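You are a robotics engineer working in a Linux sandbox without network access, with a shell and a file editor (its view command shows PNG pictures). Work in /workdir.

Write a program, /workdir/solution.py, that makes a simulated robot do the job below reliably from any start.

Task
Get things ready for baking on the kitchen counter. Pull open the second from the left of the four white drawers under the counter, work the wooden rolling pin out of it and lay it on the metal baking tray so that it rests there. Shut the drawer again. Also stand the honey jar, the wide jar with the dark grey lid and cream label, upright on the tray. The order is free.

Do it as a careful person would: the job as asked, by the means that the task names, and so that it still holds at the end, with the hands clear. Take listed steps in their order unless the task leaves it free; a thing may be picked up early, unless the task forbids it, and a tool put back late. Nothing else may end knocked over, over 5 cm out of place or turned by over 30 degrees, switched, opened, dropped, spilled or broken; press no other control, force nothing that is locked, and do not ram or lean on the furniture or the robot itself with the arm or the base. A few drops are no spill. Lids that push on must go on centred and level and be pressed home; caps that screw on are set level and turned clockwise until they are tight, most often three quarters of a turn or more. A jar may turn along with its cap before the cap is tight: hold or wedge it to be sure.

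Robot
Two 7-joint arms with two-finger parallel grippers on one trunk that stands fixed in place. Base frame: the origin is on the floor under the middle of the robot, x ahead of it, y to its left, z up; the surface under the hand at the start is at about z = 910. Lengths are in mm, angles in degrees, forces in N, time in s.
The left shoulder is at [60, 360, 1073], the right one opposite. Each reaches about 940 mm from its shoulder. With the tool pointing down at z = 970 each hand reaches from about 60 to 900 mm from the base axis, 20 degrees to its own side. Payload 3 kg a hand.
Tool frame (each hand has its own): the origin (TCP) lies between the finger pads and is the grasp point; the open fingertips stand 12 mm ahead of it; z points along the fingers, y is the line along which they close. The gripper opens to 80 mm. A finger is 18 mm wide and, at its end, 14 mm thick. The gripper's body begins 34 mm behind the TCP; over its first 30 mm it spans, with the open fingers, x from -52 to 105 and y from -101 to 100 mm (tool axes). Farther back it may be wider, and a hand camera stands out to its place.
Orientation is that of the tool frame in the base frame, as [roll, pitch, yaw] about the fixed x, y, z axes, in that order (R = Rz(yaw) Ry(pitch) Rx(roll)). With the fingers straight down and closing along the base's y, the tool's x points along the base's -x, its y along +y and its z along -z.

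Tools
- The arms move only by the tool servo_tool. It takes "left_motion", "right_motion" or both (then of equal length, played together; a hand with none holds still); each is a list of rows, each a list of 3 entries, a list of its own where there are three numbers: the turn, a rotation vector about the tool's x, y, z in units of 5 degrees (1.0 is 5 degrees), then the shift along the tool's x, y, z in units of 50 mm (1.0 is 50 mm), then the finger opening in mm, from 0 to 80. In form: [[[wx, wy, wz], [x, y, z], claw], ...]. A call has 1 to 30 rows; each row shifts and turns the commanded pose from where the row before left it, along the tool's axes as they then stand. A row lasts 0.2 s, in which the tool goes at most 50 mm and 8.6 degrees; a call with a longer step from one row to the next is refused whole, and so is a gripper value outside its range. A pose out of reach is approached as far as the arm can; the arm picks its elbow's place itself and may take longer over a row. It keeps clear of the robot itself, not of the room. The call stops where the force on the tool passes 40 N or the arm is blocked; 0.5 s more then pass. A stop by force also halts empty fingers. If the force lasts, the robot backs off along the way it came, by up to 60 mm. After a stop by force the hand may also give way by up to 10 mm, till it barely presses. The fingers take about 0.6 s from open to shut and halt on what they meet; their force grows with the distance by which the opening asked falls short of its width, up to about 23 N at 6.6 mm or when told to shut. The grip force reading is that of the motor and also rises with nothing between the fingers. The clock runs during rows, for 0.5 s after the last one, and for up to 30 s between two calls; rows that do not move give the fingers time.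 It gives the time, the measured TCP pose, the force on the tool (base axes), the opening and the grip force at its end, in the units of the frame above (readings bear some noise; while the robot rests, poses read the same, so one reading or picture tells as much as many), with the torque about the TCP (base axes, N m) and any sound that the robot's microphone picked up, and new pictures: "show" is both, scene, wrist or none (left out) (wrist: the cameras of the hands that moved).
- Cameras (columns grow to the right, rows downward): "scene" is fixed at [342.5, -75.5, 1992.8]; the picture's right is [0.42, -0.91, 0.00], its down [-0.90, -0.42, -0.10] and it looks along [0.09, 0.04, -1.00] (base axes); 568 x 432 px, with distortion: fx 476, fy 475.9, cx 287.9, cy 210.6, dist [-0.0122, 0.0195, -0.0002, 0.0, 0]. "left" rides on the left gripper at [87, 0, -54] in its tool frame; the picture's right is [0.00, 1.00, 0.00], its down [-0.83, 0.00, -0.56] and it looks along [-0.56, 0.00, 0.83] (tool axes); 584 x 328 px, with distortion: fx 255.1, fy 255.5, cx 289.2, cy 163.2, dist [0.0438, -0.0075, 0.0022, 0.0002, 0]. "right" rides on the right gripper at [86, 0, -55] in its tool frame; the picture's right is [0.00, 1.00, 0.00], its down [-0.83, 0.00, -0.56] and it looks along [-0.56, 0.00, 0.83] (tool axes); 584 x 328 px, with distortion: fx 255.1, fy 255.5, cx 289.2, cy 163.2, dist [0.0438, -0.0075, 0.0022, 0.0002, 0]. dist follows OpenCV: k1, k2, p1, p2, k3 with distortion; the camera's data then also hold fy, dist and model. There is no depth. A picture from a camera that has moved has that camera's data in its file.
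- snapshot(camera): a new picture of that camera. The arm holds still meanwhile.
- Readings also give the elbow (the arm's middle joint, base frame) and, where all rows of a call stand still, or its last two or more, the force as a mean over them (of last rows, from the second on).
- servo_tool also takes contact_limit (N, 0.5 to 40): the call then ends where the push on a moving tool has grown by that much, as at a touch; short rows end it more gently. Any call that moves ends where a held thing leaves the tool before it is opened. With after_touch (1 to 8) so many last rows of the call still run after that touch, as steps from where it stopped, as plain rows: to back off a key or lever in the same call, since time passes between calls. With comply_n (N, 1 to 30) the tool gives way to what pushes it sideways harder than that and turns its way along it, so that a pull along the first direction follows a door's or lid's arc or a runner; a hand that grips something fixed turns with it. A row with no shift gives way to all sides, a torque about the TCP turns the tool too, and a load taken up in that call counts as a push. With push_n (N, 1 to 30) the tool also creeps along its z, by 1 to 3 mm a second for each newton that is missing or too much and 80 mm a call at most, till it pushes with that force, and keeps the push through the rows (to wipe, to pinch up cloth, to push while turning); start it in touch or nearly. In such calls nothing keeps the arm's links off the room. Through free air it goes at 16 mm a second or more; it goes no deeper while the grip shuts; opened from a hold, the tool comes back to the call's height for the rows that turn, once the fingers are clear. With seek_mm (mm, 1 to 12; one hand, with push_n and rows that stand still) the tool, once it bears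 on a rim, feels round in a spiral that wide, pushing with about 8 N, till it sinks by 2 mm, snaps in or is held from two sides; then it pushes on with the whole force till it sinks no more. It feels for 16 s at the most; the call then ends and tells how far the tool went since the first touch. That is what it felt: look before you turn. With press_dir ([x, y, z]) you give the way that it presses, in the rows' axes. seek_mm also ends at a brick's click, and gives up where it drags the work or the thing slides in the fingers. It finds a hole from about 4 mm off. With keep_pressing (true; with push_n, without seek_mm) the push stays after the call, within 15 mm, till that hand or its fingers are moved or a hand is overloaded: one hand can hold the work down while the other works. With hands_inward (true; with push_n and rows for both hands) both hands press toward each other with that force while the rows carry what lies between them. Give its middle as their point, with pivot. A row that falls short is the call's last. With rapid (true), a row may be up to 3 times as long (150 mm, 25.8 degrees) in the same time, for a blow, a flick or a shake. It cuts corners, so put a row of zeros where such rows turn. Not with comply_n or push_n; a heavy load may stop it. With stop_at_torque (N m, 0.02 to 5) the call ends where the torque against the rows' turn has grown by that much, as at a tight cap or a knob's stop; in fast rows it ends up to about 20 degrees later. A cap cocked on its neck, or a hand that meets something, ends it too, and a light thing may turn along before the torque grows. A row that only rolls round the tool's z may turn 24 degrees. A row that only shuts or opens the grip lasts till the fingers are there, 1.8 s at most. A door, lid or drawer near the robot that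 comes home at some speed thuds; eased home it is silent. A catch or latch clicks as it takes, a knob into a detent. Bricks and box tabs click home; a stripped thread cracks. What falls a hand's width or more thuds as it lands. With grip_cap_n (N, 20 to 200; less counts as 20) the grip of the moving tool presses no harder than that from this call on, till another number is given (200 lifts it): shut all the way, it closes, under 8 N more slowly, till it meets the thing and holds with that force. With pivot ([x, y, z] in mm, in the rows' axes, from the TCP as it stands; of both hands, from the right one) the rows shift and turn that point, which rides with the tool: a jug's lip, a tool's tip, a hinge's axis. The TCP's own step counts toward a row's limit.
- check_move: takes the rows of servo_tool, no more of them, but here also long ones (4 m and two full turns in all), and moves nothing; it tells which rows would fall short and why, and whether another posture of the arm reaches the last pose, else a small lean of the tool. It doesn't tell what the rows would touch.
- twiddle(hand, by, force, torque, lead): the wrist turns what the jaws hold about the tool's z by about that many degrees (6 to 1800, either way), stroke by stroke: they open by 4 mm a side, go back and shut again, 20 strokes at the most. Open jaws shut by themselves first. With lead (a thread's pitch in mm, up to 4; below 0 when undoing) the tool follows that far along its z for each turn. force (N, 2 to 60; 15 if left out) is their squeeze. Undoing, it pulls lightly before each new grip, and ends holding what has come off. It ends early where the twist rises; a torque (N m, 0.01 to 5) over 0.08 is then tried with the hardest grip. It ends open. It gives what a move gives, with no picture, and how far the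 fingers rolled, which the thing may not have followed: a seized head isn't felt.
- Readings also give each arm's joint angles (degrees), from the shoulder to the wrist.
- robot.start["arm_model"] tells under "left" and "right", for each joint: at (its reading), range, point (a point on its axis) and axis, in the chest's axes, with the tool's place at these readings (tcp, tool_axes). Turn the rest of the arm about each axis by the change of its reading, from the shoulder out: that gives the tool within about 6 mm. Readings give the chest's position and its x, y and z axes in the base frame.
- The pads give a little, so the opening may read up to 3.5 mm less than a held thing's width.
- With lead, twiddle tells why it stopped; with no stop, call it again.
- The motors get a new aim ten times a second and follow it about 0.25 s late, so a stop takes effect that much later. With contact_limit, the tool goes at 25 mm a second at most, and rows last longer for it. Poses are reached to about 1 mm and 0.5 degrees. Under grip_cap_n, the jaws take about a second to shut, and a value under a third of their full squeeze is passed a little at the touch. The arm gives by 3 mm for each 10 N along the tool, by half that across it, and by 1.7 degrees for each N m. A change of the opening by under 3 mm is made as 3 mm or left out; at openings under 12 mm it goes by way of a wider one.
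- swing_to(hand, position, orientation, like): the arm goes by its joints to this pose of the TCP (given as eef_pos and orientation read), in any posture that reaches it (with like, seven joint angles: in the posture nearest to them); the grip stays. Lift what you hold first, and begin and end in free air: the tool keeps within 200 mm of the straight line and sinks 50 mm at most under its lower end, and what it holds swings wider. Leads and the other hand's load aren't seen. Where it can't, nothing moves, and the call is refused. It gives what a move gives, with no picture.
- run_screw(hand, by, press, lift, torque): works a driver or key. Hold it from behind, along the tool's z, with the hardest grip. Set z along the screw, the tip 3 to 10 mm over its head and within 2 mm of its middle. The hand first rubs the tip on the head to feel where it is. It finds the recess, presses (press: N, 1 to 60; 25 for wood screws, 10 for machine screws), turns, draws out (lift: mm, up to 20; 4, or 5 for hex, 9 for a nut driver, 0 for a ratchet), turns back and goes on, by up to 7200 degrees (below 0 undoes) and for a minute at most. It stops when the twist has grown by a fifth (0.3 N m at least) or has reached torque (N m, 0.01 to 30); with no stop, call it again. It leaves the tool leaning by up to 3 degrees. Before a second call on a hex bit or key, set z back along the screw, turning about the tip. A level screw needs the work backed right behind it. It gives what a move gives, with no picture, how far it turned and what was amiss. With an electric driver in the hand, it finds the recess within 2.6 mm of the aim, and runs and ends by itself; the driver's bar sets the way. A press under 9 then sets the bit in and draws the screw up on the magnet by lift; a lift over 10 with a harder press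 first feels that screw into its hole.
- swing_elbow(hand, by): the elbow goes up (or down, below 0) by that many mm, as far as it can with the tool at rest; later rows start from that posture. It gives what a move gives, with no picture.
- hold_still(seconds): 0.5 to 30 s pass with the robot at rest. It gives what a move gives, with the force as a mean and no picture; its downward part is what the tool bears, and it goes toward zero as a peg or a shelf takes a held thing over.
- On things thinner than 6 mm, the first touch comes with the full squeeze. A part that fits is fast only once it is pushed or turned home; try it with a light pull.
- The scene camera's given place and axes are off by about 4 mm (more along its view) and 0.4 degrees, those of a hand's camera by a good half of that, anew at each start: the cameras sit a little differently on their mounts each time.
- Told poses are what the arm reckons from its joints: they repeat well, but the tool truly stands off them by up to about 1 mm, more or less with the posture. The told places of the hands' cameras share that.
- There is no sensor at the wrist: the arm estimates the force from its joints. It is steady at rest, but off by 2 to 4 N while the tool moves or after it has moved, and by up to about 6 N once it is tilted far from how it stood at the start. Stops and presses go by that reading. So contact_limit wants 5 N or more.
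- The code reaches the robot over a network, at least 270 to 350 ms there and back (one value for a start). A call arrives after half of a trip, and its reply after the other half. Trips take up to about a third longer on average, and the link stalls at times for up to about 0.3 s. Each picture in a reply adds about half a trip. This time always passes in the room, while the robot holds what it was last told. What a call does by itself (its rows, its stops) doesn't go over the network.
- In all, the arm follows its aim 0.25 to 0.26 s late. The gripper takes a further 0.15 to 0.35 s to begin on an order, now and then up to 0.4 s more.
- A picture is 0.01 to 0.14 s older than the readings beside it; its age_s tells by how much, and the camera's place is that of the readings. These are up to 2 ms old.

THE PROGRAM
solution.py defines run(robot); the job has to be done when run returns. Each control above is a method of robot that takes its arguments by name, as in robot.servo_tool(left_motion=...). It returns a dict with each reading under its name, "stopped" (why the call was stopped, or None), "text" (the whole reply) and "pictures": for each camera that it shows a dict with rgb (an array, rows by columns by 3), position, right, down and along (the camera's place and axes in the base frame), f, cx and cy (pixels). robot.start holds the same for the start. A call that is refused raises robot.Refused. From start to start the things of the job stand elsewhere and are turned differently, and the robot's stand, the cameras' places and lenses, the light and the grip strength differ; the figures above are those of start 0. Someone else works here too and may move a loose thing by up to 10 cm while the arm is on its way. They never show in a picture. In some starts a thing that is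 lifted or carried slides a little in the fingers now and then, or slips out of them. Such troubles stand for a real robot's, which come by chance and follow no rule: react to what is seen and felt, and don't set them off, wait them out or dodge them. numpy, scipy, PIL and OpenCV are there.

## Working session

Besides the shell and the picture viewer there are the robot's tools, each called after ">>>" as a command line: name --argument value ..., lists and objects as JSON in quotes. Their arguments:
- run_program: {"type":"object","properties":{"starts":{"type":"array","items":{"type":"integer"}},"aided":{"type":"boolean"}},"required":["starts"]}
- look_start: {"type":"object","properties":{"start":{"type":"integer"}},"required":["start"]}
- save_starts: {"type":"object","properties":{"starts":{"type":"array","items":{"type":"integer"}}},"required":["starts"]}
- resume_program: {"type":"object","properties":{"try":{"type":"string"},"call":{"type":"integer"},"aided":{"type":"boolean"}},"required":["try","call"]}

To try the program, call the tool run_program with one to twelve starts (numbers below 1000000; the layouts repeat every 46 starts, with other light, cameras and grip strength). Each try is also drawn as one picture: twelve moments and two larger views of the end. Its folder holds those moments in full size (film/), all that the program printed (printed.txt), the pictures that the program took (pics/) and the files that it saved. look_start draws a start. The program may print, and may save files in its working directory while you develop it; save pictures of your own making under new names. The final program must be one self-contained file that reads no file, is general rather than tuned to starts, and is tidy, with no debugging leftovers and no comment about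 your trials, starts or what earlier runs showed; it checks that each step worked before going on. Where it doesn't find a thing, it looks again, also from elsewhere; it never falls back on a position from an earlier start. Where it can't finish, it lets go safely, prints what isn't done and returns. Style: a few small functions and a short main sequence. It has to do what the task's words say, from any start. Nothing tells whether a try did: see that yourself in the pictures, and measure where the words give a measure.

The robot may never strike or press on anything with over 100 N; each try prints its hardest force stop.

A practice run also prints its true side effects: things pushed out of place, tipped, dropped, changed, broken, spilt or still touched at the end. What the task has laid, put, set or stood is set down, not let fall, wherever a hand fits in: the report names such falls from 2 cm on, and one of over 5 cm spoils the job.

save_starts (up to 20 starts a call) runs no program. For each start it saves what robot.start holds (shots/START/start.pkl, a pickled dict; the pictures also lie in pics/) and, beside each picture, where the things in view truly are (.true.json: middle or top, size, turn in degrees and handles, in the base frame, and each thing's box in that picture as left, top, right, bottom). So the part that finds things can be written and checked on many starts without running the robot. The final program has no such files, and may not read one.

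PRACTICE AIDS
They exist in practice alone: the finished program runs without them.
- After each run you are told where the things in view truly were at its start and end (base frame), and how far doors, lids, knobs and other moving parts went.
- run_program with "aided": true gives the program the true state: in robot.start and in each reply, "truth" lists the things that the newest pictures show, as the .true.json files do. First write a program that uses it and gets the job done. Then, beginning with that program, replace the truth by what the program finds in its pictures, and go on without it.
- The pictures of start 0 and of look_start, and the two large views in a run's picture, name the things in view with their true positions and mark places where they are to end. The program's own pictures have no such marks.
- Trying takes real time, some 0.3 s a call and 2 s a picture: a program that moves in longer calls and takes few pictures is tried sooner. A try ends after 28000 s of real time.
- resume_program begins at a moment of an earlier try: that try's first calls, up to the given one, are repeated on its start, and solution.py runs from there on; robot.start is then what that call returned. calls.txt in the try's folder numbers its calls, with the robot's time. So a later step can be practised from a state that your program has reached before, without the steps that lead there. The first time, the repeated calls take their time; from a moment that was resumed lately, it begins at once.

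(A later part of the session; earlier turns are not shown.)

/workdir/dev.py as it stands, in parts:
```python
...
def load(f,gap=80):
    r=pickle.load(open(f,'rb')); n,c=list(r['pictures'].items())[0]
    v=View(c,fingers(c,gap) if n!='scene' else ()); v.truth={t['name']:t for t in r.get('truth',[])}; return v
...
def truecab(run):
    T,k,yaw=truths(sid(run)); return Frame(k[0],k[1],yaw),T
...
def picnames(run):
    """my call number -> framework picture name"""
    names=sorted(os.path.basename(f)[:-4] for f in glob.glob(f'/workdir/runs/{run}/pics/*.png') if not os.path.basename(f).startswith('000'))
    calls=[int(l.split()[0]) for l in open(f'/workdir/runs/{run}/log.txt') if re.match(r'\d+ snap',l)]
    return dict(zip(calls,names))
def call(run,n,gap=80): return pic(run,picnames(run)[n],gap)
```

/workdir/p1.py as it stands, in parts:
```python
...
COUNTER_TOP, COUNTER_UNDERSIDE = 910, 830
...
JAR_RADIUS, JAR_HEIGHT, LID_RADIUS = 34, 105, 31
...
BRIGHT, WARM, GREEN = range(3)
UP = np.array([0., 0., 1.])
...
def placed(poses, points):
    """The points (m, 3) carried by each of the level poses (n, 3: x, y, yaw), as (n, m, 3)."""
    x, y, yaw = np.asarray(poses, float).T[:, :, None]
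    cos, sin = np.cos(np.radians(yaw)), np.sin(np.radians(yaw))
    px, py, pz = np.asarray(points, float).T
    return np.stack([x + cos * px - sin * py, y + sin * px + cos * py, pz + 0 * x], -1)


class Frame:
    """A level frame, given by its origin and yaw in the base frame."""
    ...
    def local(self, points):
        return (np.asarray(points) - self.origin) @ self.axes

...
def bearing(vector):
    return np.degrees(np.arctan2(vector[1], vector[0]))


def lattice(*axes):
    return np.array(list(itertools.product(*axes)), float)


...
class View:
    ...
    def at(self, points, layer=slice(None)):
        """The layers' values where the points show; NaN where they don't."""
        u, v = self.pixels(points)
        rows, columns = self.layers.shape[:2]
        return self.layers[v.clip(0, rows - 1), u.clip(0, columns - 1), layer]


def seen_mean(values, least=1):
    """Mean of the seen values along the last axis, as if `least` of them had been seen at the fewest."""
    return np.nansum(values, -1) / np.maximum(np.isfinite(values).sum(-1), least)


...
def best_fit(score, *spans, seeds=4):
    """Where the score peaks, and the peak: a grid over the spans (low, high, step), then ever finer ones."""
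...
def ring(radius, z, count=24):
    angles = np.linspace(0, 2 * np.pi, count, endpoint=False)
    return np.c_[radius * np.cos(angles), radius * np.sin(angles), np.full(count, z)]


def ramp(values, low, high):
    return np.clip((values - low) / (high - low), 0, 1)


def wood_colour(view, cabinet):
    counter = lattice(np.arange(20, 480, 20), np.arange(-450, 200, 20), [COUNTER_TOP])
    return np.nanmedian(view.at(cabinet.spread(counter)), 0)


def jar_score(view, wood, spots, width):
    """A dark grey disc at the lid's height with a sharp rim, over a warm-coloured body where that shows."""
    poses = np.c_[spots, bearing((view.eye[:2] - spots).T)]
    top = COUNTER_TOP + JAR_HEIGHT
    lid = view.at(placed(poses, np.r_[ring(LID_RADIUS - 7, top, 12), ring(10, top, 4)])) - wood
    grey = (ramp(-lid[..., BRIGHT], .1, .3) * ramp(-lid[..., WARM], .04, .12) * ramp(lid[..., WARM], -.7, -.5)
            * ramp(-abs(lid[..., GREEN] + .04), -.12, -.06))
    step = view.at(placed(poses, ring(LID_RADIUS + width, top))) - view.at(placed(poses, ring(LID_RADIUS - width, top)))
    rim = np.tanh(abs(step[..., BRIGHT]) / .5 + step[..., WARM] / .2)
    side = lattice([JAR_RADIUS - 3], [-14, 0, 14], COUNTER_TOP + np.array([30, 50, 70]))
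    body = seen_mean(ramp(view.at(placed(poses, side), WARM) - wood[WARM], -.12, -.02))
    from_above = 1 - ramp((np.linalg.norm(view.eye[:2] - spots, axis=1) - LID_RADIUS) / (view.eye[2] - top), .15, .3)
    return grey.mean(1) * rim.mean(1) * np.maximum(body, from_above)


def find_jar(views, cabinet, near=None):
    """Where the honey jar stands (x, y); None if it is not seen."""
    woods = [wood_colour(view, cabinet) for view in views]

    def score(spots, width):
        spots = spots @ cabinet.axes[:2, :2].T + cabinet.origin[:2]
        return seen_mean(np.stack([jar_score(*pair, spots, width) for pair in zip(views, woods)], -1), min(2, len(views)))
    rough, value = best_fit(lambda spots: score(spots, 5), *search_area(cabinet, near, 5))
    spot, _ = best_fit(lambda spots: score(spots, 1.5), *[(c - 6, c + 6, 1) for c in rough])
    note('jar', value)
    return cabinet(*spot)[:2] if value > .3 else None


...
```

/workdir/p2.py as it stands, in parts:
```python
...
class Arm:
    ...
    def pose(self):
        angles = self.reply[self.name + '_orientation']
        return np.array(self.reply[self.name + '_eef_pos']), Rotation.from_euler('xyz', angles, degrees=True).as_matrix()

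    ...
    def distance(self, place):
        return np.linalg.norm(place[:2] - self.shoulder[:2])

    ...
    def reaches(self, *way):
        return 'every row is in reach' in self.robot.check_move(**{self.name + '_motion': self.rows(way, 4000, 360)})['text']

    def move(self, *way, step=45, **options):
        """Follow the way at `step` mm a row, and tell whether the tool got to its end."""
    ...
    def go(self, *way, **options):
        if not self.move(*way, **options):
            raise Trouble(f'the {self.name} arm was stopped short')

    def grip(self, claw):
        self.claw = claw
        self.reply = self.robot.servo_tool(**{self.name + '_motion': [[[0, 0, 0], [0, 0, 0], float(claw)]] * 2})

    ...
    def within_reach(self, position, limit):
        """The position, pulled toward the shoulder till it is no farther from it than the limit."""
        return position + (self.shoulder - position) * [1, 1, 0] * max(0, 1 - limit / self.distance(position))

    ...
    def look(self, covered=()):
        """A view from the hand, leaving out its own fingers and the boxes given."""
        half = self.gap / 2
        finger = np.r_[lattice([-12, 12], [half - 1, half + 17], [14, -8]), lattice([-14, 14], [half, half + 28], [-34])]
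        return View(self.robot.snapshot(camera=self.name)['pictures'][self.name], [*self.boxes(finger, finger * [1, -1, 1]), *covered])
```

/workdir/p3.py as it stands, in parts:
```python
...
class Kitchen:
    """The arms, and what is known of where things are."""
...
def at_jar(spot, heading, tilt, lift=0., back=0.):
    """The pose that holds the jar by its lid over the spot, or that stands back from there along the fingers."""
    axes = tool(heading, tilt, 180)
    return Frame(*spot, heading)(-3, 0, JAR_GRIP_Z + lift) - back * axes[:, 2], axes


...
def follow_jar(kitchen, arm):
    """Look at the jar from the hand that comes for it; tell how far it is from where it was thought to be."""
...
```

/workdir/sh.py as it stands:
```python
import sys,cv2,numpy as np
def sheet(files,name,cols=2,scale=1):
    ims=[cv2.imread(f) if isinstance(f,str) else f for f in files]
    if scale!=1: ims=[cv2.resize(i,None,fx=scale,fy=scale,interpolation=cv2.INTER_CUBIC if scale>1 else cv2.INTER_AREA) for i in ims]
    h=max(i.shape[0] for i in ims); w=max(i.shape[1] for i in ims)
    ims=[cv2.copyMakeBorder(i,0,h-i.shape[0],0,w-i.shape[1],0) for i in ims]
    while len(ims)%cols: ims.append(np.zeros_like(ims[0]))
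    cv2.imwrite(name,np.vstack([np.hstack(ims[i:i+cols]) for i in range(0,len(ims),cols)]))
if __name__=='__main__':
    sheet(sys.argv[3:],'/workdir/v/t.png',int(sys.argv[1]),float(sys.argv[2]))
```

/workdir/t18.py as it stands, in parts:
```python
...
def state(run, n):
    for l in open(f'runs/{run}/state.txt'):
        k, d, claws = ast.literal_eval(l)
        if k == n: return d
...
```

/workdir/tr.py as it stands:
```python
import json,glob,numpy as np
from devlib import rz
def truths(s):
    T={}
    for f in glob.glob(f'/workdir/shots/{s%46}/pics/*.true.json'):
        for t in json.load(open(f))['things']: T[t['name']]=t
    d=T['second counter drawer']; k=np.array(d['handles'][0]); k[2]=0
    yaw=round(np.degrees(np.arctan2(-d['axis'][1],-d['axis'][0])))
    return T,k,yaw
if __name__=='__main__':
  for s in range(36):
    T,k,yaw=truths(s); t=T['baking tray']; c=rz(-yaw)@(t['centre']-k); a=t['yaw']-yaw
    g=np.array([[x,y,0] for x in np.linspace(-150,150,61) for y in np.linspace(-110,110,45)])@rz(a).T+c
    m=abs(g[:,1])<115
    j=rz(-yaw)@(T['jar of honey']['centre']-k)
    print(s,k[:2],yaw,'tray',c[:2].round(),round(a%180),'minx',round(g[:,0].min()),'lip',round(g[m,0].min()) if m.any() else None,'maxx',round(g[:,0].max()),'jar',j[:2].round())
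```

View /workdir/v/t.png

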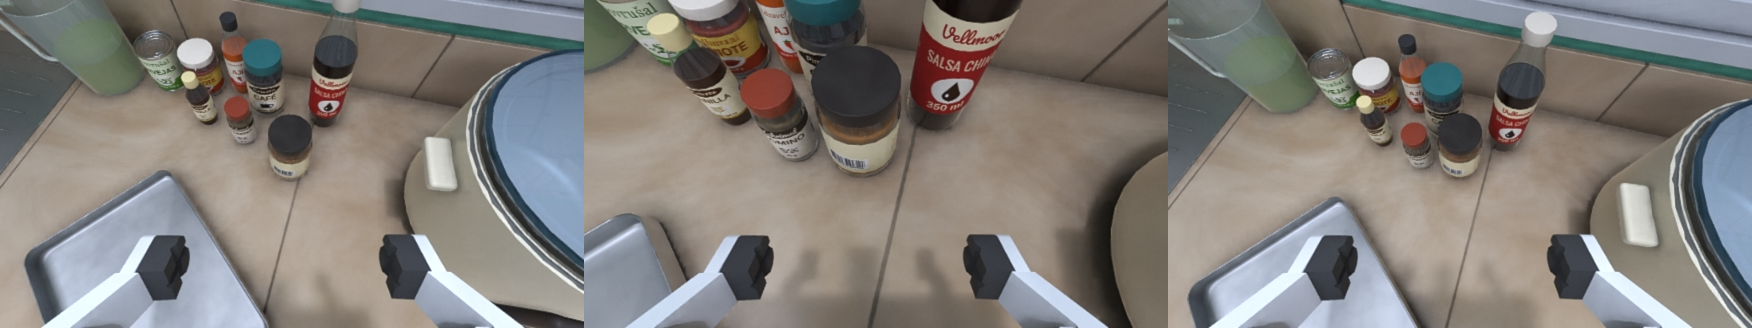

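```bash
cd /workdir; cat > t21.py <<'EOF'
# collect single-view jar pictures
import glob,re,ast,pickle,sys
from dev import *
items=[]
for run in sorted(glob.glob('runs/0[12][0-9]_start*')):
    name=run[5:]
    try: L=open(run+'/log.txt').read().split('\n'); names=picnames(name)
    except Exception as e: continue
    if not names: continue
    ns=len([l for l in L if re.match(r'\d+ snap',l)])
    if ns!=len(glob.glob(run+'/pics/*.png'))-len(glob.glob(run+'/pics/000*.png')): continue
    grp=[]
    for l in L:
        m=re.match(r'(\d+) snap (\w+) (\w+)',l)
        if not m: continue
        j=re.search(r"\('jar of honey', (\[.*?\]), (\S+), (\S+),",l)
        if not j: grp=[]; continue
        p=ast.literal_eval(j[1])
        if p[2]>975 or int(m[1]) not in names: grp=[]; continue
        if m[3]=='follow_jar': items.append((name,'one',[int(m[1])],p))
        if m[3]=='survey':
            grp.append(int(m[1]))
            if len(grp)==3: items.append((name,'three',grp,p)); grp=[]
        else: grp=[]
pickle.dump(items,open('v/jaritems.pkl','wb'))
import collections; print(collections.Counter(i[1] for i in items), len({i[0] for i in items}))
EOF
python t21.py; nproc
cat > t22.py <<'EOF'
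import pickle,sys
from dev import *
import dev
from multiprocessing import Pool
if len(sys.argv)>1: exec(open(sys.argv[1]).read(),vars(dev))
def one(it):
    run,kind,calls,p=it
    K,T=truecab('x/'+run); views=[call(run,n) for n in calls]
    woods=[dev.wood_colour(v,K) for v in views]
    def score(spots,width=5):
        spots = spots @ K.axes[:2, :2].T + K.origin[:2]
        return seen_mean(np.stack([dev.jar_score(*pair, spots, width) for pair in zip(views, woods)], -1), min(2, len(views)))
    t=K.local(p)[:2]
    s,v=best_fit(score,(t[0]-10,t[0]+10,5),(t[1]-10,t[1]+10,5),seeds=2)
    f,_=best_fit(lambda q:score(q,1.5),*[(c-6,c+6,1) for c in s])
    area=[(t[0]-200,min(t[0]+200,600),5),(t[1]-200,t[1]+200,5)] if kind=='one' else [(20,520,5),(-600,350,5)]
    w,u=best_fit(lambda q:score(q)*(np.linalg.norm(q-t,axis=1)>30),*area)
    return run,kind,calls,v,u,w,np.linalg.norm(f-t)
if __name__=='__main__':
    items=pickle.load(open('v/jaritems.pkl','rb'))
    with Pool(4) as P: R=P.map(one,items)
    pickle.dump(R,open('v/jarres.pkl','wb'))
    for kind in ('one','three'):
        r=[x for x in R if x[1]==kind]; a=np.array([[x[3],x[4],x[3]-x[4],x[6]] for x in r])
        print(kind,len(r)); print(np.array2string(np.percentile(a,[0,2,10,50,90,98,100],axis=0).T,precision=2))
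        for x in sorted(r,key=lambda x:x[3]-x[4])[:12]: print('  ',x[0],x[2],'%.2f %.2f'%(x[3],x[4]),x[5],'%.1f'%x[6])
EOF
export OMP_NUM_THREADS=1; time python t22.py
```

```text
Counter({'one': 193, 'three': 133}) 66
2
one 193
[[ 0.    0.49  0.75  0.97  0.99  0.99  1.  ]
 [ 0.1   0.12  0.14  0.3   0.95  0.96  0.98]
 [-0.4  -0.19  0.    0.56  0.84  0.87  0.88]
 [ 0.25  0.52  1.16  2.53  5.06  9.27 22.63]]
   021_start28 [19] 0.00 0.40 [ 542.5 -308.4] 22.6
   021_start22 [18] 0.00 0.30 [ 478.  -224.8] 22.6
   022_start14 [119] 0.74 0.95 [ 536.9 -320.2] 3.9
   022_start14 [76] 0.76 0.95 [ 536.2 -320.2] 4.6
   022_start14 [205] 0.77 0.95 [ 536.2 -320.2] 4.8
   022_start14 [162] 0.77 0.95 [ 535.6 -320.9] 4.0
   020_start17 [22] 0.00 0.18 [ 351.6 -311.7] 22.6
   022_start14 [33] 0.77 0.95 [ 536.3 -320.9] 5.0
   021_start14 [16] 0.78 0.94 [ 544.6 -316. ] 3.8
   022_start14 [16] 0.80 0.94 [ 545.2 -316. ] 4.5
   011_start6 [38] 0.00 0.10 [ 340.5 -325.1] 22.6
   011_start33 [50] 0.91 0.96 [ 538.3 -322. ] 5.9
three 133
[[ 0.41  0.46  0.6   0.88  0.97  0.99  0.99]
 [ 0.26  0.27  0.28  0.34  0.38  0.4   0.43]
 [ 0.14  0.18  0.27  0.54  0.63  0.67  0.69]
 [ 0.45  0.72  1.49  3.78  9.36 10.4  12.09]]
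   022_start14 [402, 404, 406] 0.42 0.28 [ 456.2 -214.4] 8.6
   021_start14 [92, 94, 96] 0.41 0.26 [ 456.3 -214.4] 4.3
   022_start14 [350, 352, 354] 0.45 0.29 [ 455. -215.] 9.1
   022_start14 [296, 298, 300] 0.46 0.28 [ 464.4 -211.9] 10.0
   022_start14 [68, 70, 72] 0.48 0.29 [ 456.9 -214.4] 8.4
   022_start14 [326, 328, 330] 0.47 0.29 [ 456.2 -215. ] 8.3
   022_start14 [378, 380, 382] 0.47 0.28 [ 455.6 -215. ] 10.1
   022_start14 [154, 156, 158] 0.50 0.30 [ 456.9 -214.4] 8.9
   022_start14 [197, 199, 201] 0.48 0.28 [ 456.2 -215. ] 9.5
   022_start14 [111, 113, 115] 0.51 0.30 [ 456.9 -215. ] 9.2
   022_start14 [25, 27, 29] 0.51 0.29 [ 456.9 -215. ] 10.2
   021_start31 [83, 85, 87] 0.59 0.34 [ 471.9 -212.5] 5.9
real	0m53.944s
user	1m37.527s
sys	0m1.382s
```

```bash
cd /workdir; cat > t23.py <<'EOF'
import pickle
from dev import *
items=pickle.load(open('v/jaritems.pkl','rb')); R=pickle.load(open('v/jarres.pkl','rb'))
T_,F_=[],[]
zs=np.array([20,30,40,50,60,70,78,86])
def feats(v,K,spot):
    wood=wood_colour(v,K); poses=np.c_[spot[None],bearing(v.eye[:2]-spot)]
    side=lattice([JAR_RADIUS-3],[-14,0,14],COUNTER_TOP+zs)
    a=(v.at(placed(poses,side))-wood).reshape(3,len(zs),3)
    lid=v.at(placed(poses,np.r_[ring(24,1015,12),ring(10,1015,4)]))[0]-wood
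    return np.nanmedian(a,0),np.nanstd(lid[:,0]),np.nanmean(lid,0)
for it,r in zip(items,R):
    if it[1]!='one': continue
    K,T=truecab('x/'+it[0]); v=call(it[0],it[2][0])
    if r[3]>.4: T_.append(feats(v,K,np.array(it[3][:2])))
    if r[4]>.5: F_.append(feats(v,K,K(*r[5])[:2])+(r[5],))
np.set_printoptions(precision=2)
for nm,S in (('true',T_),('false',F_)):
    print(nm,len(S))
    A=np.array([s[0] for s in S])
    for l,n in enumerate(('bright','warm','green')): print(n); print(np.nanpercentile(A[...,l],[1,50,99],axis=0))
    print('lid std',np.percentile([s[1] for s in S],[0,10,50,90,100])); print('lid',np.percentile([s[2] for s in S],[0,50,100],axis=0))
print(np.unique((np.array([s[3] for s in F_])/20).round()*20,axis=0,return_counts=True))
EOF
python t23.py 2>&1 | grep -v Warn
```

```text
true 189
bright
[[-0.89 -0.89 -0.89 -0.89 -0.9  -0.9  -0.9  -0.91]
 [-0.23 -0.22 -0.18 -0.22 -0.22 -0.31 -0.44 -0.57]
 [ 0.02  0.07  0.1   0.13  0.13  0.05 -0.04 -0.11]]
warm
[[-0.25 -0.25 -0.25 -0.25 -0.24 -0.23 -0.22 -0.21]
 [ 0.03  0.02  0.03  0.04  0.04  0.07  0.11  0.13]
 [ 0.13  0.13  0.14  0.18  0.26  0.31  0.33  0.35]]
green
[[-0.04 -0.03 -0.03 -0.03 -0.03 -0.03 -0.03 -0.03]
 [ 0.02  0.03  0.04  0.04  0.04  0.03  0.01  0.  ]
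 [ 0.06  0.06  0.06  0.06  0.06  0.06  0.06  0.05]]
lid std [0.02 0.03 0.05 0.08 0.14]
lid [[-1.1  -0.36 -0.06]
 [-0.81 -0.2  -0.03]
 [-0.36 -0.14 -0.02]]
false 63
bright
[[-1.21 -0.86 -1.01 -0.92 -0.58 -0.23 -1.12 -1.71]
 [-0.86 -0.6  -0.64 -0.58 -0.23  0.05 -0.61 -1.42]
 [-0.28 -0.43 -0.3  -0.04  0.03  0.25 -0.14 -0.13]]
warm
[[ 0.06  0.06  0.12 -0.02 -0.06 -0.07 -0.04 -0.05]
 [ 0.75  0.65  0.69  0.59  0.25  0.05  0.09  0.15]
 [ 1.23  0.97  1.09  0.91  0.53  0.19  0.23  0.25]]
green
[[-0.58 -0.46 -0.5  -0.33 -0.17 -0.05 -0.02 -0.06]
 [-0.39 -0.29 -0.3  -0.23 -0.06  0.    0.02 -0.03]
 [ 0.01  0.03  0.35  0.31  0.13  0.09  0.15  0.1 ]]
lid std [0.02 0.02 0.05 0.09 0.19]
lid [[-0.85 -0.42 -0.03]
 [-0.63 -0.3  -0.01]
 [-0.31 -0.17  0.01]]
(array([[ 480.,  -20.],
       [ 480.,   -0.],
       [ 520., -320.],
       [ 540., -340.],
       [ 540., -320.],
       [ 540., -300.],
       [ 560., -320.],
       [ 560., -300.]]), array([ 2,  2,  1,  3, 40,  9,  4,  2]))
```

```bash
cd /workdir; python - <<'EOF'
s=open('p1.py').read()
old='''    side = lattice([JAR_RADIUS - 3], [-14, 0, 14], COUNTER_TOP + np.array([30, 50, 70]))
    body = seen_mean(ramp(view.at(placed(poses, side), WARM) - wood[WARM], -.12, -.02))
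'''
new='''    side = view.at(placed(poses, lattice([JAR_RADIUS - 3], [-14, 0, 14], COUNTER_TOP + np.array([25, 40, 55])))) - wood
    cream = seen_mean(ramp(-abs(side[..., WARM] - .13), -.25, -.15) * ramp(-abs(side[..., GREEN] - .03), -.14, -.07))
'''
assert old in s
s=s.replace(old,new).replace('np.maximum(body, from_above)','np.maximum(cream, from_above)').replace('over a warm-coloured body where that shows','over a cream label where that shows')
open('p1.py','w').write(s)
EOF
export OMP_NUM_THREADS=1; python t22.py; python - <<'EOF'
import pickle,numpy as np
R=pickle.load(open('/workdir/v/jarres.pkl','rb'))
for x in sorted(R,key=lambda x:-x[4])[:12]: print(x[0],x[1],x[2],round(x[3],2),round(x[4],2),x[5].round())
EOF
```

```text
one 193
[[ 0.    0.51  0.71  0.96  0.99  0.99  1.  ]
 [ 0.08  0.12  0.14  0.27  0.35  0.39  0.53]
 [-0.32  0.24  0.45  0.66  0.84  0.87  0.88]
 [ 0.39  0.52  1.03  2.61  4.97 10.29 22.63]]
   021_start22 [18] 0.00 0.32 [ 477.4 -224.8] 22.6
   020_start17 [22] 0.00 0.18 [ 351.6 -311.7] 22.6
   011_start6 [38] 0.00 0.10 [ 340.5 -325.1] 22.6
   021_start28 [19] 0.00 0.08 [ 372.6 -337.1] 22.6
   021_start27 [28] 0.65 0.34 [ 191.6 -263.8] 3.3
   011_start6 [35] 0.84 0.53 [ 224.8 -431.1] 2.9
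   022_start14 [33] 0.68 0.35 [ 546.9 -319.6] 4.4
   021_start14 [29] 0.61 0.26 [227.5  70.3] 4.3
   022_start14 [119] 0.70 0.36 [ 546.2 -320.9] 5.0
   022_start14 [205] 0.70 0.35 [ 546.2 -320.2] 4.2
   022_start14 [76] 0.71 0.34 [ 546.9 -319. ] 3.9
   022_start14 [162] 0.70 0.32 [ 545. -324.] 4.3
three 133
[[ 0.35  0.43  0.54  0.85  0.97  0.98  0.99]
 [ 0.23  0.23  0.24  0.27  0.32  0.37  0.37]
 [ 0.11  0.18  0.28  0.59  0.69  0.72  0.74]
 [ 0.79  1.01  1.51  3.65  9.28 10.38 10.74]]
   021_start14 [92, 94, 96] 0.35 0.23 [ 455. -215.] 5.2
   022_start14 [402, 404, 406] 0.40 0.25 [ 456.2 -215. ] 8.7
   022_start14 [350, 352, 354] 0.43 0.26 [ 455. -215.] 9.1
   022_start14 [326, 328, 330] 0.44 0.26 [ 456.2 -215. ] 8.6
   022_start14 [378, 380, 382] 0.44 0.25 [ 455.6 -215. ] 10.1
   022_start14 [68, 70, 72] 0.45 0.26 [ 456.3 -215.6] 8.6
   022_start14 [111, 113, 115] 0.46 0.27 [ 456.2 -216.2] 9.3
   022_start14 [197, 199, 201] 0.45 0.26 [ 475. -610.] 9.8
   022_start14 [296, 298, 300] 0.45 0.25 [ 455.  -216.2] 10.0
   022_start14 [154, 156, 158] 0.47 0.26 [ 456.9 -215.1] 8.9
   022_start14 [25, 27, 29] 0.47 0.26 [ 455.  -215.7] 10.3
   021_start14 [8, 10, 12] 0.50 0.26 [ 455.6 -214.4] 9.0
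011_start6 one [35] 0.84 0.53 [ 225. -431.]
020_start17 one [48] 0.87 0.42 [ 193. -259.]
020_start8 one [55] 0.97 0.4 [ 225. -397.]
011_start1 one [50] 0.92 0.4 [161. -63.]
011_start1 one [37] 0.98 0.39 [481.  -8.]
017_start11 one [16] 0.91 0.37 [ 286. -201.]
011_start0 three [7, 9, 11] 0.98 0.37 [ 366. -319.]
020_start0 three [8, 10, 12] 0.98 0.37 [ 366. -320.]
022_start0 three [8, 10, 12] 0.98 0.37 [ 366. -318.]
023_start0 three [8, 10, 12] 0.98 0.37 [ 366. -319.]
011_start6 one [71] 0.84 0.37 [ 473. -215.]
021_start21 one [18] 0.95 0.36 [ 482. -220.]
```

```bash
cd /workdir; python - <<'EOF'
s=open('p1.py').read()
s=s.replace("return cabinet(*spot)[:2] if value > .3 else None","return cabinet(*spot)[:2] if value > (.3 if len(views) > 1 else .45) else None")
open('p1.py','w').write(s)
EOF
cat > e14.py <<'EOF'

def restore(robot, state, claws):
    kitchen = Kitchen(robot)
    for k, v in state.items():
        if k in ('cabinet', 'tray', 'pin') and v is not None: v = Frame(*v)
        elif k in ('jar', 'cooker') and v is not None: v = np.array(v)
        setattr(kitchen, k, v)
    for arm, c in zip(kitchen.arms, claws): arm.claw = c
    return kitchen
EOF
cat > e15.py <<'EOF'
def run(robot):
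    kitchen = restore(robot, {'cabinet': [568.6652408115298, 160.43136068975045, 0.12], 'tray': [703.5479824708959, 16.056846551728157, 52.815], 'jar': [982.7599120973166, -94.4219210484217], 'pin': None, 'cooker': [929.8791995147735, -418.81338554273054], 'opening': 0.0, 'pin_taken': False}, [80.0, 80.0])
    arm = kitchen.arms[0]
    follow_jar(kitchen, arm); print('jar', kitchen.jar)
    heading = bearing(kitchen.jar - arm.shoulder[:2])
    def spot(limit): return arm.within_reach(np.r_[kitchen.jar, 0], limit)[:2]
    arm.go(at_jar(spot(935), heading, 60, 50, 140), at_jar(spot(935), heading, 60, 5, 75), step=30)
    follow_jar(kitchen, arm); print('jar', kitchen.jar, arm.distance(kitchen.jar))
    heading = bearing(kitchen.jar - arm.shoulder[:2])
    for tilt in (54, 58, 62, 66):
        print(tilt, [limit for limit in range(926, 956, 4) if arm.reaches(at_jar(spot(limit), heading, tilt, 0, 55), at_jar(spot(limit), heading, tilt))])
    tilt = 62
    arm.move(at_jar(spot(950), heading, tilt, 0, 55), at_jar(spot(950), heading, tilt), step=5, contact_limit=7)
    print('got to', arm.distance(arm.pose[0]), arm.pose[0])
    arm.look()
    arm.grip(0); print('gap', arm.gap)
    arm.look()
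    position, axes = arm.pose
    position = arm.within_reach(position, 880)
    arm.move((position + 2 * UP, axes), step=4)
    print('gap', arm.gap)
    arm.look()
    arm.grip(80)
    arm.move((position - 70 * axes[:, 2], axes), step=12)
    follow_jar(kitchen, arm); print('jar', kitchen.jar, arm.distance(kitchen.jar))
EOF
cat p1.py p2.py p3.py e14.py e15.py shim.py > solution.py
```

```text
(no output)
```

>>> resume_program --try "022_start14" --call 32 --aided true

```text
start 14: the program ran to its end; ended at 100 s after 44 calls; force stops 0; side effects: none; picture: runs/024_start14/film.png
truly, at the start (base frame, mm): second counter drawer middle [771.0, 162.0, 731.0], slid to 0.0 (shut 0.0, open 370.0); baking tray middle [703.0, 16.0, 922.0], turned -127.0 degrees; jar of honey middle [947.0, -124.0, 962.0], turned 147.0 degrees; rice cooker lever middle [783.0, -462.0, 974.0], slid to -0.0 (shut 0.0, open 16.0)
truly, at the end (base frame, mm): second counter drawer middle [771.0, 162.0, 731.0], slid to 0.0 (shut 0.0, open 370.0); baking tray middle [703.0, 16.0, 922.0], turned -127.0 degrees; jar of honey middle [1011.0, -87.0, 962.0], turned 126.0 degrees; cumin jar middle [980.0, -30.0, 955.0], turned -75.0 degrees; bottle of soy sauce middle [1060.0, -160.0, 1027.0], turned -75.0 degrees; jar of instant coffee middle [1065.0, -47.0, 972.0], turned -74.0 degrees; bottle of vanilla essence middle [1000.0, 50.0, 965.0], turned -75.0 degrees; bottle of chilli sauce middle [1090.0, 10.0, 985.0], turned -75.0 degrees; third counter drawer middle [771.0, -153.0, 731.0], slid to 0.0 (shut 0.0, open 370.0); rice cooker pot middle [940.0, -440.0, 1033.0], turned -90.0 degrees; rice cooker middle [934.0, -441.0, 1005.0], turned -82.0 degrees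; jar of annatto paste middle [1075.0, 80.0, 952.0], turned -75.0 degrees; rice cooker lid middle [940.0, -440.0, 1135.0], turned -90.0 degrees; rice cooker lever middle [783.0, -462.0, 974.0], slid to -0.0 (shut 0.0, open 16.0); tin of peas middle [1070.0, 155.0, 952.0], turned -75.0 degrees
truly, parts that move: second counter drawer slides from 0 (shut) to 370 (open) mm: 0 at the start, 0 to 0 on the way, 0 at the end; rice cooker lever slides from 0 (shut) to 16 (open) mm: -0 at the start, -0 to -0 on the way, -0 at the end; third counter drawer slides from 0 (shut) to 370 (open) mm: 0 at the start, 0 to 0 on the way, 0 at the end
jar [991.63779823 -93.40332503]
jar [991.9885305  -93.75259122] 969.2730800248571
got to 940.9061270923896 [ 964.7 -101.5 1006. ]
gap 0.0
gap 0.0
jar [1007.46943752  -84.62014808] 986.6774538217664
```

```bash
cd /workdir; cat runs/024_start14/log.txt | cut -c1-260 | grep -v "^.* check" ; grep "^5[48] \|^6[26] " runs/024_start14/log.txt | grep -v check; ls runs/024_start14/pics; python - <<'EOF'
from sh import sheet
import glob
sheet(sorted(glob.glob('/workdir/runs/024_start14/pics/*.png'))[-4:],'/workdir/v/t.png',2,1.3)
EOF
```

```text
1 snap right follow_jar:583 ('second counter drawer', [771.0, 162.0, 731.0], None, None, 0.0) ('baking tray', [703.0, 16.0, 922.0], -127.0, 0, None) ('jar of honey', [993.0, -97.0, 962.0], 146.0, 0, None)
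  # jar 0.69
jar [991.63779823 -93.40332503]
2 servo right run:974 73.5 [894.0, -121.6, 1046.9] [179.8, -60.2, 15.9] F [1.7, -0.6, -2.6] gap 80.0  
3 snap right follow_jar:583 ('second counter drawer', [771.0, 162.0, 731.0], None, None, 0.0) ('baking tray', [703.0, 16.0, 922.0], -127.0, 0, None) ('jar of honey', [993.0, -97.0, 962.0], 146.0, 0, None)
  # jar 0.71
jar [991.9885305  -93.75259122] 969.2730800248571
54 [926, 930, 934, 938, 942]
58 [926, 930, 934, 938, 942, 946]
62 [926, 930, 934, 938, 942, 946]
66 [926, 930, 934, 938, 942, 946]
36 servo right run:980 88.2 [964.7, -101.5, 1006.0] [-179.8, -62.0, 15.9] F [0.1, 0.6, -2.7] gap 80.0   row 20 (row 20: the arm is stretched; short by 7.0 mm and 0.0 degrees) 
got to 940.9061270923896 [ 964.7 -101.5 1006. ]
37 snap right run:982 ('second counter drawer', [771.0, 162.0, 731.0], None, None, 0.0) ('baking tray', [703.0, 16.0, 922.0], -127.0, 0, None) ('jar of honey', [993.0, -97.0, 962.0], 146.0, 0, None)
38 servo right ['grip:369', 'run:983'] 90.8 [964.5, -101.9, 1006.1] [-179.8, -62.0, 16.0] F [1.4, 0.6, -1.8] gap 0.0  
gap 0.0
39 snap right run:984 ('second counter drawer', [771.0, 162.0, 731.0], None, None, 0.0) ('baking tray', [703.0, 16.0, 922.0], -127.0, 0, None) ('jar of honey', [1011.0, -87.0, 962.0], 126.0, 0, None)
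40 servo right run:987 95.3 [906.2, -118.7, 1007.5] [-179.8, -62.1, 16.0] F [2.1, 0.0, -1.8] gap 0.0  
gap 0.0
41 snap right run:989 ('second counter drawer', [771.0, 162.0, 731.0], None, None, 0.0) ('baking tray', [703.0, 16.0, 922.0], -127.0, 0, None) ('jar of honey', [1011.0, -87.0, 962.0], 126.0, 0, None)
42 servo right ['grip:369', 'run:990'] 97.6 [906.2, -118.7, 1007.5] [-179.8, -62.0, 16.0] F [2.1, 0.0, -1.5] gap 80.0  
43 servo right run:991 99.5 [847.3, -135.4, 1039.4] [-179.8, -62.1, 16.0] F [2.0, -0.2, -2.9] gap 80.0  
44 snap right follow_jar:583 ('second counter drawer', [771.0, 162.0, 731.0], None, None, 0.0) ('baking tray', [703.0, 16.0, 922.0], -127.0, 0, None) ('jar of honey', [1011.0, -87.0, 962.0], 126.0, 0, None)
  # jar 0.67
jar [1007.46943752  -84.62014808] 986.6774538217664
54 [926, 930, 934, 938, 942]
58 [926, 930, 934, 938, 942, 946]
62 [926, 930, 934, 938, 942, 946]
66 [926, 930, 934, 938, 942, 946]
044_right.json
044_right.png
047_right.json
047_right.png
084_right.json
084_right.png
086_right.json
086_right.png
089_right.json
089_right.png
092_right.json
092_right.png
```

View /workdir/v/t.png

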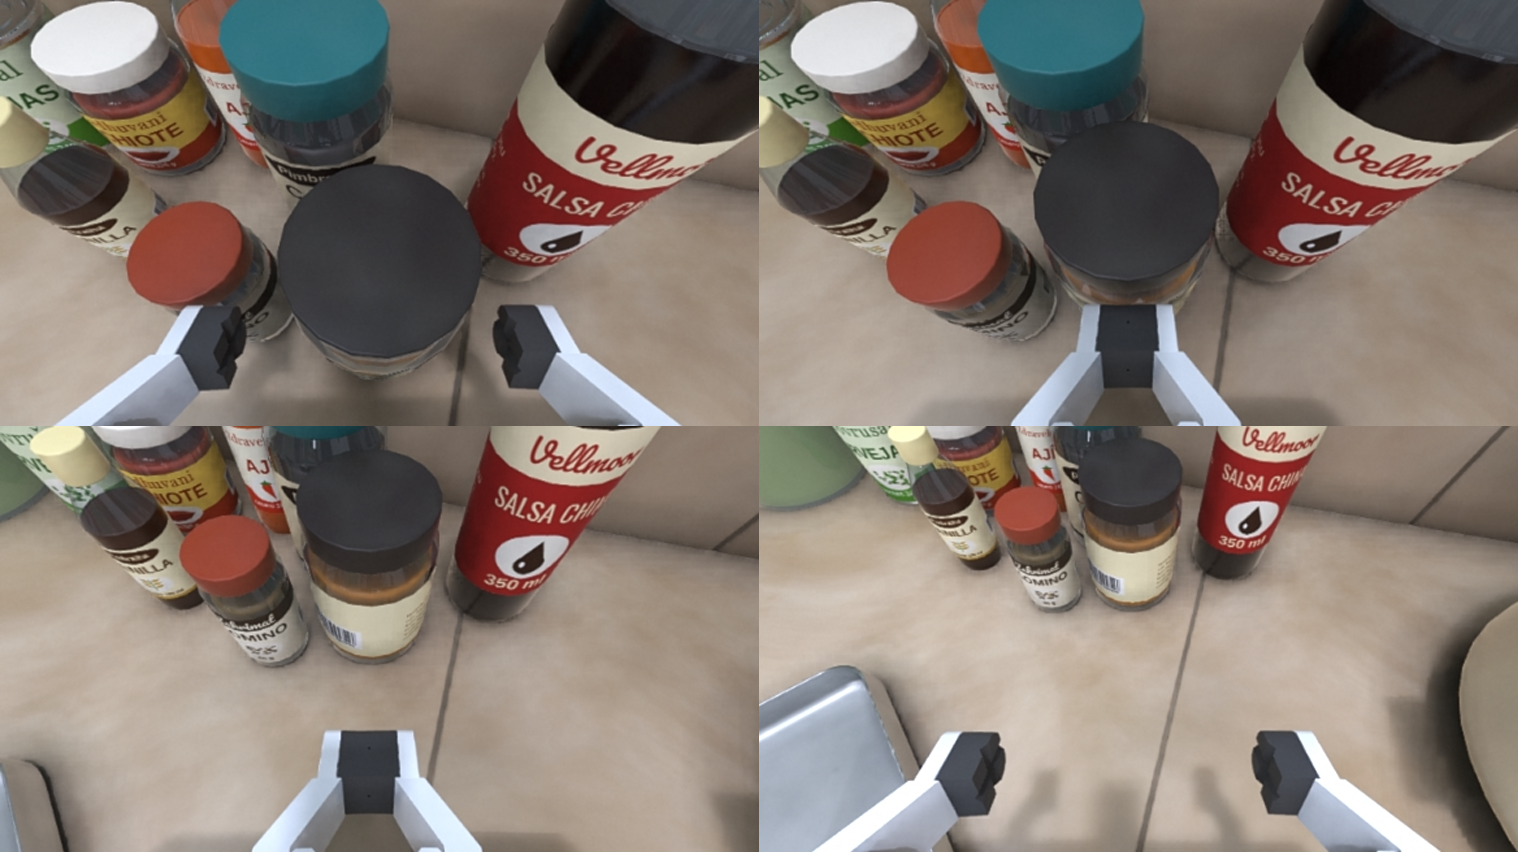

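```bash
cd /workdir; for s in 25 1; do echo "=== $s"; n=$(grep -n "^drop" runs/022_start$s/log.txt | head -1 | cut -d: -f1); c=$(sed -n "$((n+1)),\$p" runs/022_start$s/log.txt | grep -o "^[0-9]*" | head -1); python lg.py 022_start$s $c $((c+62)) | grep -v "swing\|aim" | cut -c1-170; done
```

```text
=== 25
82 R lay_pin 177 [270 162 843] [-180 -3 180] F [0 1 -4] gap 46
83 R lay_pin 183 [387 160 992] [180 8 -94] F [0 1 -4] gap 46
84 R lay_pin 185 [503 45 992] [180 8 -93] F [-1 2 -3] gap 46
85 R [g lay_pin] 187 [503 45 992] [180 8 -93] F [0 1 1] gap 70
86 hold_ R lay_pin 190 [503 45 992] [180 8 -93] F [0 1 1] gap 70
lay_pin: injected
87 R withdraw 192 [503 33 1081] [-180 8 -93] F [0 1 0] gap 70
88 R withdraw 193 [502 32 1200] [-180 8 -93] F [0 0 -1] gap 70
92 snap L survey (drawer [348 162 731] 323) (pin [503 50 933] -3 [906 960]) (tray [665 -84 922] -93 0) (jar [715 -182 966] -126 0)
94 snap L survey
96 snap L survey
  # jar 0.83
  # tray 0.74
  # cooker 0.51
99 snap R find_fallen_pin
101 snap R find_fallen_pin
  # fallen 504.19 -424.0 940.0 -6.72 0.0 0.47 | 90.0 64.44 874.7 -97.83 -61.8 0.51
  # pin plan R 0.0
106 check R pick_up_pin mm and 11°; no clear posture reaches the last pose from here; it does with the tool turned by [23 9 -17]° about the base axes)
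107 check R pick_up_pin m and 10°; no clear posture reaches the last pose from here; it does with the tool turned by [22 14 -15]° about the base axes)
108 check R pick_up_pin mm and 10°; no clear posture reaches the last pose from here; it does with the tool turned by [22 5 -20]° about the base axes)
109 check R pick_up_pin row 1 2 3 4 (row 1: meets other arm; 101 mm and 16°; no clear posture reaches the last pose from here)
110 check R pick_up_pin row 1 2 3 (row 1: the arm is stretched; 63 mm and 8°; other)
111 check R pick_up_pin row 1 2 3 4 (row 1: meets other arm; 151 mm and 26°; no clear posture reaches the last pose from here)
112 check R pick_up_pin row 1 2 3 (row 1: the arm is stretched; 34 mm and 4°; other)
113 check R pick_up_pin row 1 2 3 4 (row 1: meets other arm; 154 mm and 19°; no clear posture reaches the last pose from here)
114 check R pick_up_pin row 1 2 3 4 (row 1: meets other arm; 179 mm and 21°; no clear posture reaches the last pose from here)
115 check R pick_up_pin (row 1: joint 7; 136 mm and 19°; no clear posture reaches the last pose from here)
116 check R pick_up_pin (row 1: joint 7; 124 mm and 17°; no clear posture reaches the last pose from here)
117 check R pick_up_pin row 1 2 3 4 (row 1: meets other arm; 189 mm and 21°; no clear posture reaches the last pose from here)
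118 check R pick_up_pin m and 22°; no clear posture reaches the last pose from here; it does with the tool turned by [12 -7 -27]° about the base axes)
119 check R pick_up_pin row 1 2 3 4 (row 1: meets robots body; 191 mm and 21°; no clear posture reaches the last pose from here)
lay_pin: the pin is out of reach
122 snap L survey
124 snap L survey
126 snap L survey
  # jar 0.82
  # tray 0.74
  # cooker 0.51
129 snap R find_fallen_pin
131 snap R find_fallen_pin
  # fallen 504.33 -422.18 940.0 -7.56 0.0 0.46 | 90.16 51.0 882.5 -96.66 -54.45 0.5
  # pin plan R 0.0
136 check R pick_up_pin row 1 2 3 4 (row 1: the arm is stretched; 39 mm and 5°; other)
137 check R pick_up_pin  mm and 16°; no clear posture reaches the last pose from here; it does with the tool turned by [30 -3 0]° about the base axes)
138 check R pick_up_pin 0 mm and 5°; no clear posture reaches the last pose from here; it does with the tool turned by [11 8 -6]° about the base axes)
139 check R pick_up_pin row 1 2 3 (row 1: the arm is stretched; 44 mm and 6°; other)
140 check R pick_up_pin mm and 12°; no clear posture reaches the last pose from here; it does with the tool turned by [20 3 -22]° about the base axes)
141 check R pick_up_pin row 1 2 3 4 (row 1: meets other arm; 159 mm and 18°; no clear posture reaches the last pose from here)
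142 check R pick_up_pin row 1 2 3 4 (row 1: meets other arm; 84 mm and 13°; no clear posture reaches the last pose from here)
143 check R pick_up_pin row 1 2 3 (row 1: the arm is stretched; 32 mm and 4°; other)
144 check R pick_up_pin row 1 2 3 4 (row 1: meets other arm; 121 mm and 21°; no clear posture reaches the last pose from here)
=== 1
77 L lay_pin 174 [472 -8 838] [-180 -2 -134] F [1 1 -3] gap 45
78 L lay_pin 180 [553 75 993] [-180 8 132] F [-1 1 -4] gap 45
79 L lay_pin 182 [709 59 992] [-180 8 131] F [1 -1 -4] gap 45
80 L [g lay_pin] 184 [709 59 992] [-180 8 131] F [2 -1 -1] gap 70
81 hold_ R lay_pin 186 [634 -283 1318] [-180 14 -114] F [0 0 -3] gap 0
lay_pin: injected
82 L withdraw 188 [701 68 1081] [-180 8 131] F [0 0 -2] gap 70
83 L withdraw 190 [696 70 1200] [-180 8 131] F [0 2 0] gap 70
87 snap L survey (drawer [500 23 731] 352) (pin [738 76 948] -147 [898 997]) (tray [809 74 922] -49 0) (jar [908 43 966] 30 0)
89 snap L survey
91 snap L survey
  # jar 0.96
  # tray 0.63
  # cooker 0.37
94 snap L find_fallen_pin
96 snap L find_fallen_pin
  # fallen 409.82 -128.18 940.0 -93.0 0.0 0.61 | 86.0 67.56 702.5 -88.92 43.2 0.47
  # pin plan L 0.0
101 check L pick_up_pin row 1 2 3 4 (row 1: joint 7; 33 mm and 6°; other)
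  # grip 0.0 15.0 626.76 620.76
103 L pick_up_pin 239 [728 73 1098] [164 8 130] F [1 0 2] gap 62
104 snap L pick_up_pin
105 L pick_up_pin 240 [726 70 1048] [165 8 131] F [1 3 0] gap 62
106 snap L pick_up_pin
  # near 411.32 -131.18 940.78 -91.5 4.14 1.0
107 L pick_up_pin 249 [738 78 943] [165 4 132] F [2 1 0] gap 62
108 L [g pick_up_pin] 251 [738 78 943] [165 4 132] F [3 0 0] gap 46
109 L pick_up_pin 254 [739 78 972] [165 4 132] F [1 -1 -5] gap 45
110 L pick_up_pin 257 [682 76 1072] [168 8 160] F [2 -2 0] gap 8 stopped in row 11 (L hand): the held thing L the tool
lay_pin: the L arm was stopped short
111 L [g clear_hands] 259 [682 76 1072] [168 8 160] F [2 -2 0] gap 26
112 L withdraw 260 [664 64 1159] [168 8 160] F [2 1 0] gap 26
113 L withdraw 261 [664 64 1200] [168 8 160] F [0 0 0] gap 26
117 snap L survey (pin [687 93 950] -118 [900 1001])
119 snap L survey
121 snap L survey
  # jar 0.96
  # tray 0.61
  # cooker 0.4
124 snap L find_fallen_pin
126 snap L find_fallen_pin
  # fallen 383.5 -79.32 940.0 -72.0 0.0 0.64 | 86.0 69.0 702.5 -88.92 45.0 0.47
  # pin plan L 0.0
  # grip 0.0 15.0 168.68 168.68
132 L pick_up_pin 309 [676 82 1099] [164 8 152] F [1 -1 3] gap 62
133 snap L pick_up_pin
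134 L pick_up_pin 311 [678 83 1049] [165 8 151] F [0 1 -1] gap 62
135 snap L pick_up_pin
  # near 386.5 -77.04 946.06 -72.75 4.89 0.94
136 L pick_up_pin 320 [682 96 956] [165 3 151] F [1 -1 3] gap 62 stopped in row 26 (L hand): touch
lay_pin: the L arm was stopped short
137 L withdraw 321 [668 78 1043] [165 3 151] F [0 2 -1] gap 62
138 L withdraw 323 [668 79 1200] [166 3 151] F [2 1 1] gap 62
```

```bash
cd /workdir; for f in $(grep -l "left the tool" runs/*/log.txt); do r=$(basename $(dirname $f)); for n in $(grep "left the tool" $f | cut -d' ' -f1); do echo "== $r"; python lg.py $r $((n-2)) $n | grep -v "#" | cut -c1-150; done; done 2>/dev/null | head -120
```

```text
== 011_start0
76 L lay_pin 162 [332 163 834] [-180 -12 -180] F [0 -1 -6] gap 45
77 L lay_pin 167 [247 163 853] [-180 -12 -180] F [1 0 -7] gap 45
78 L lay_pin 170 [359 76 992] [-180 0 135] F [-1 0 -1] gap 26 stopped in row 14 (L hand): the held thing L the tool
lay_pin: the L arm was stopped short
== 011_start1
22 L pick_jar 44 [913 317 1005] [-180 -58 -3] F [-1 -1 2] gap 80
23 L [g pick_jar] 46 [913 318 1006] [180 -58 -2] F [-1 0 2] gap 68
24 L pick_jar 48 [855 319 1051] [-180 -58 -3] F [-1 -1 1] gap 0 stopped in row 7 (L hand): the held thing L the tool
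stand_jar: the L arm was stopped short
== 011_start6
19 R pick_jar 40 [932 -200 1005] [180 -58 -38] F [0 -2 -1] gap 80
20 R [g pick_jar] 42 [932 -200 1005] [-180 -58 -38] F [-2 -2 0] gap 67
21 R pick_jar 44 [892 -168 1050] [-180 -58 -37] F [0 -1 0] gap 0 stopped in row 6 (R hand): the held thing L the tool
stand_jar: the R arm was stopped short
== 011_start6
55 R pick_jar 118 [877 -149 1006] [180 -58 15] F [4 -1 1] gap 80
56 R [g pick_jar] 120 [877 -150 1006] [180 -58 15] F [4 -2 1] gap 67
57 R pick_jar 122 [838 -158 1050] [-180 -58 14] F [2 -1 1] gap 25 stopped in row 6 (R hand): the held thing L the tool
stand_jar: the R arm was stopped short
== 017_start8
70 R take_pin 150 [403 111 727] [-180 8 -180] F [0 1 -4] gap 46
71 R lay_pin 156 [369 110 825] [180 -5 -180] F [-1 -1 -4] gap 45
72 R lay_pin 159 [319 111 837] [180 -4 180] F [-1 0 0] gap 32 stopped in row 11 (R hand): the held thing L the tool
lay_pin: the R arm was stopped short
== 020_start26
71 R [g take_pin] 154 [380 14 726] [178 8 -180] F [-1 1 3] gap 45
72 R take_pin 155 [381 11 726] [180 8 -180] F [-1 1 -4] gap 45
73 R lay_pin 158 [382 11 788] [-180 6 -180] F [-2 -1 0] gap 35 stopped in row 13 (R hand): the held thing L the tool
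lay_pin: the R arm was stopped short
== 020_start8
19 R pick_jar 40 [850 -185 1004] [180 -51 13] F [1 -1 -2] gap 80
20 R [g pick_jar] 42 [850 -184 1004] [179 -51 13] F [2 0 -2] gap 68
21 R pick_jar 44 [810 -194 1046] [-180 -51 12] F [0 0 -3] gap 32 stopped in row 8 (R hand): the held thing L the tool
stand_jar: the R arm was stopped short
== 020_start8
39 R pick_jar 84 [840 -186 1004] [-180 -50 13] F [2 1 -3] gap 80
40 R [g pick_jar] 86 [840 -185 1004] [180 -50 13] F [2 1 -2] gap 67
41 R pick_jar 88 [836 -188 1046] [-180 -50 12] F [-1 -1 -2] gap 17 stopped in row 5 (R hand): the held thing L the tool
stand_jar: the R arm was stopped short
== 021_start6
80 R [g take_pin] 177 [444 155 726] [-176 8 180] F [0 -2 3] gap 45
81 R take_pin 179 [447 167 727] [-180 8 180] F [1 -2 -3] gap 46
drop 6 0.31
82 R run 181 [446 166 780] [-180 6 180] F [-1 -2 0] gap 0 stopped in row 8 (R hand): the held thing L the tool
== 022_start1
108 L [g pick_up_pin] 251 [738 78 943] [165 4 132] F [3 0 0] gap 46
109 L pick_up_pin 254 [739 78 972] [165 4 132] F [1 -1 -5] gap 45
110 L pick_up_pin 257 [682 76 1072] [168 8 160] F [2 -2 0] gap 8 stopped in row 11 (L hand): the held thing L the tool
lay_pin: the L arm was stopped short
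```

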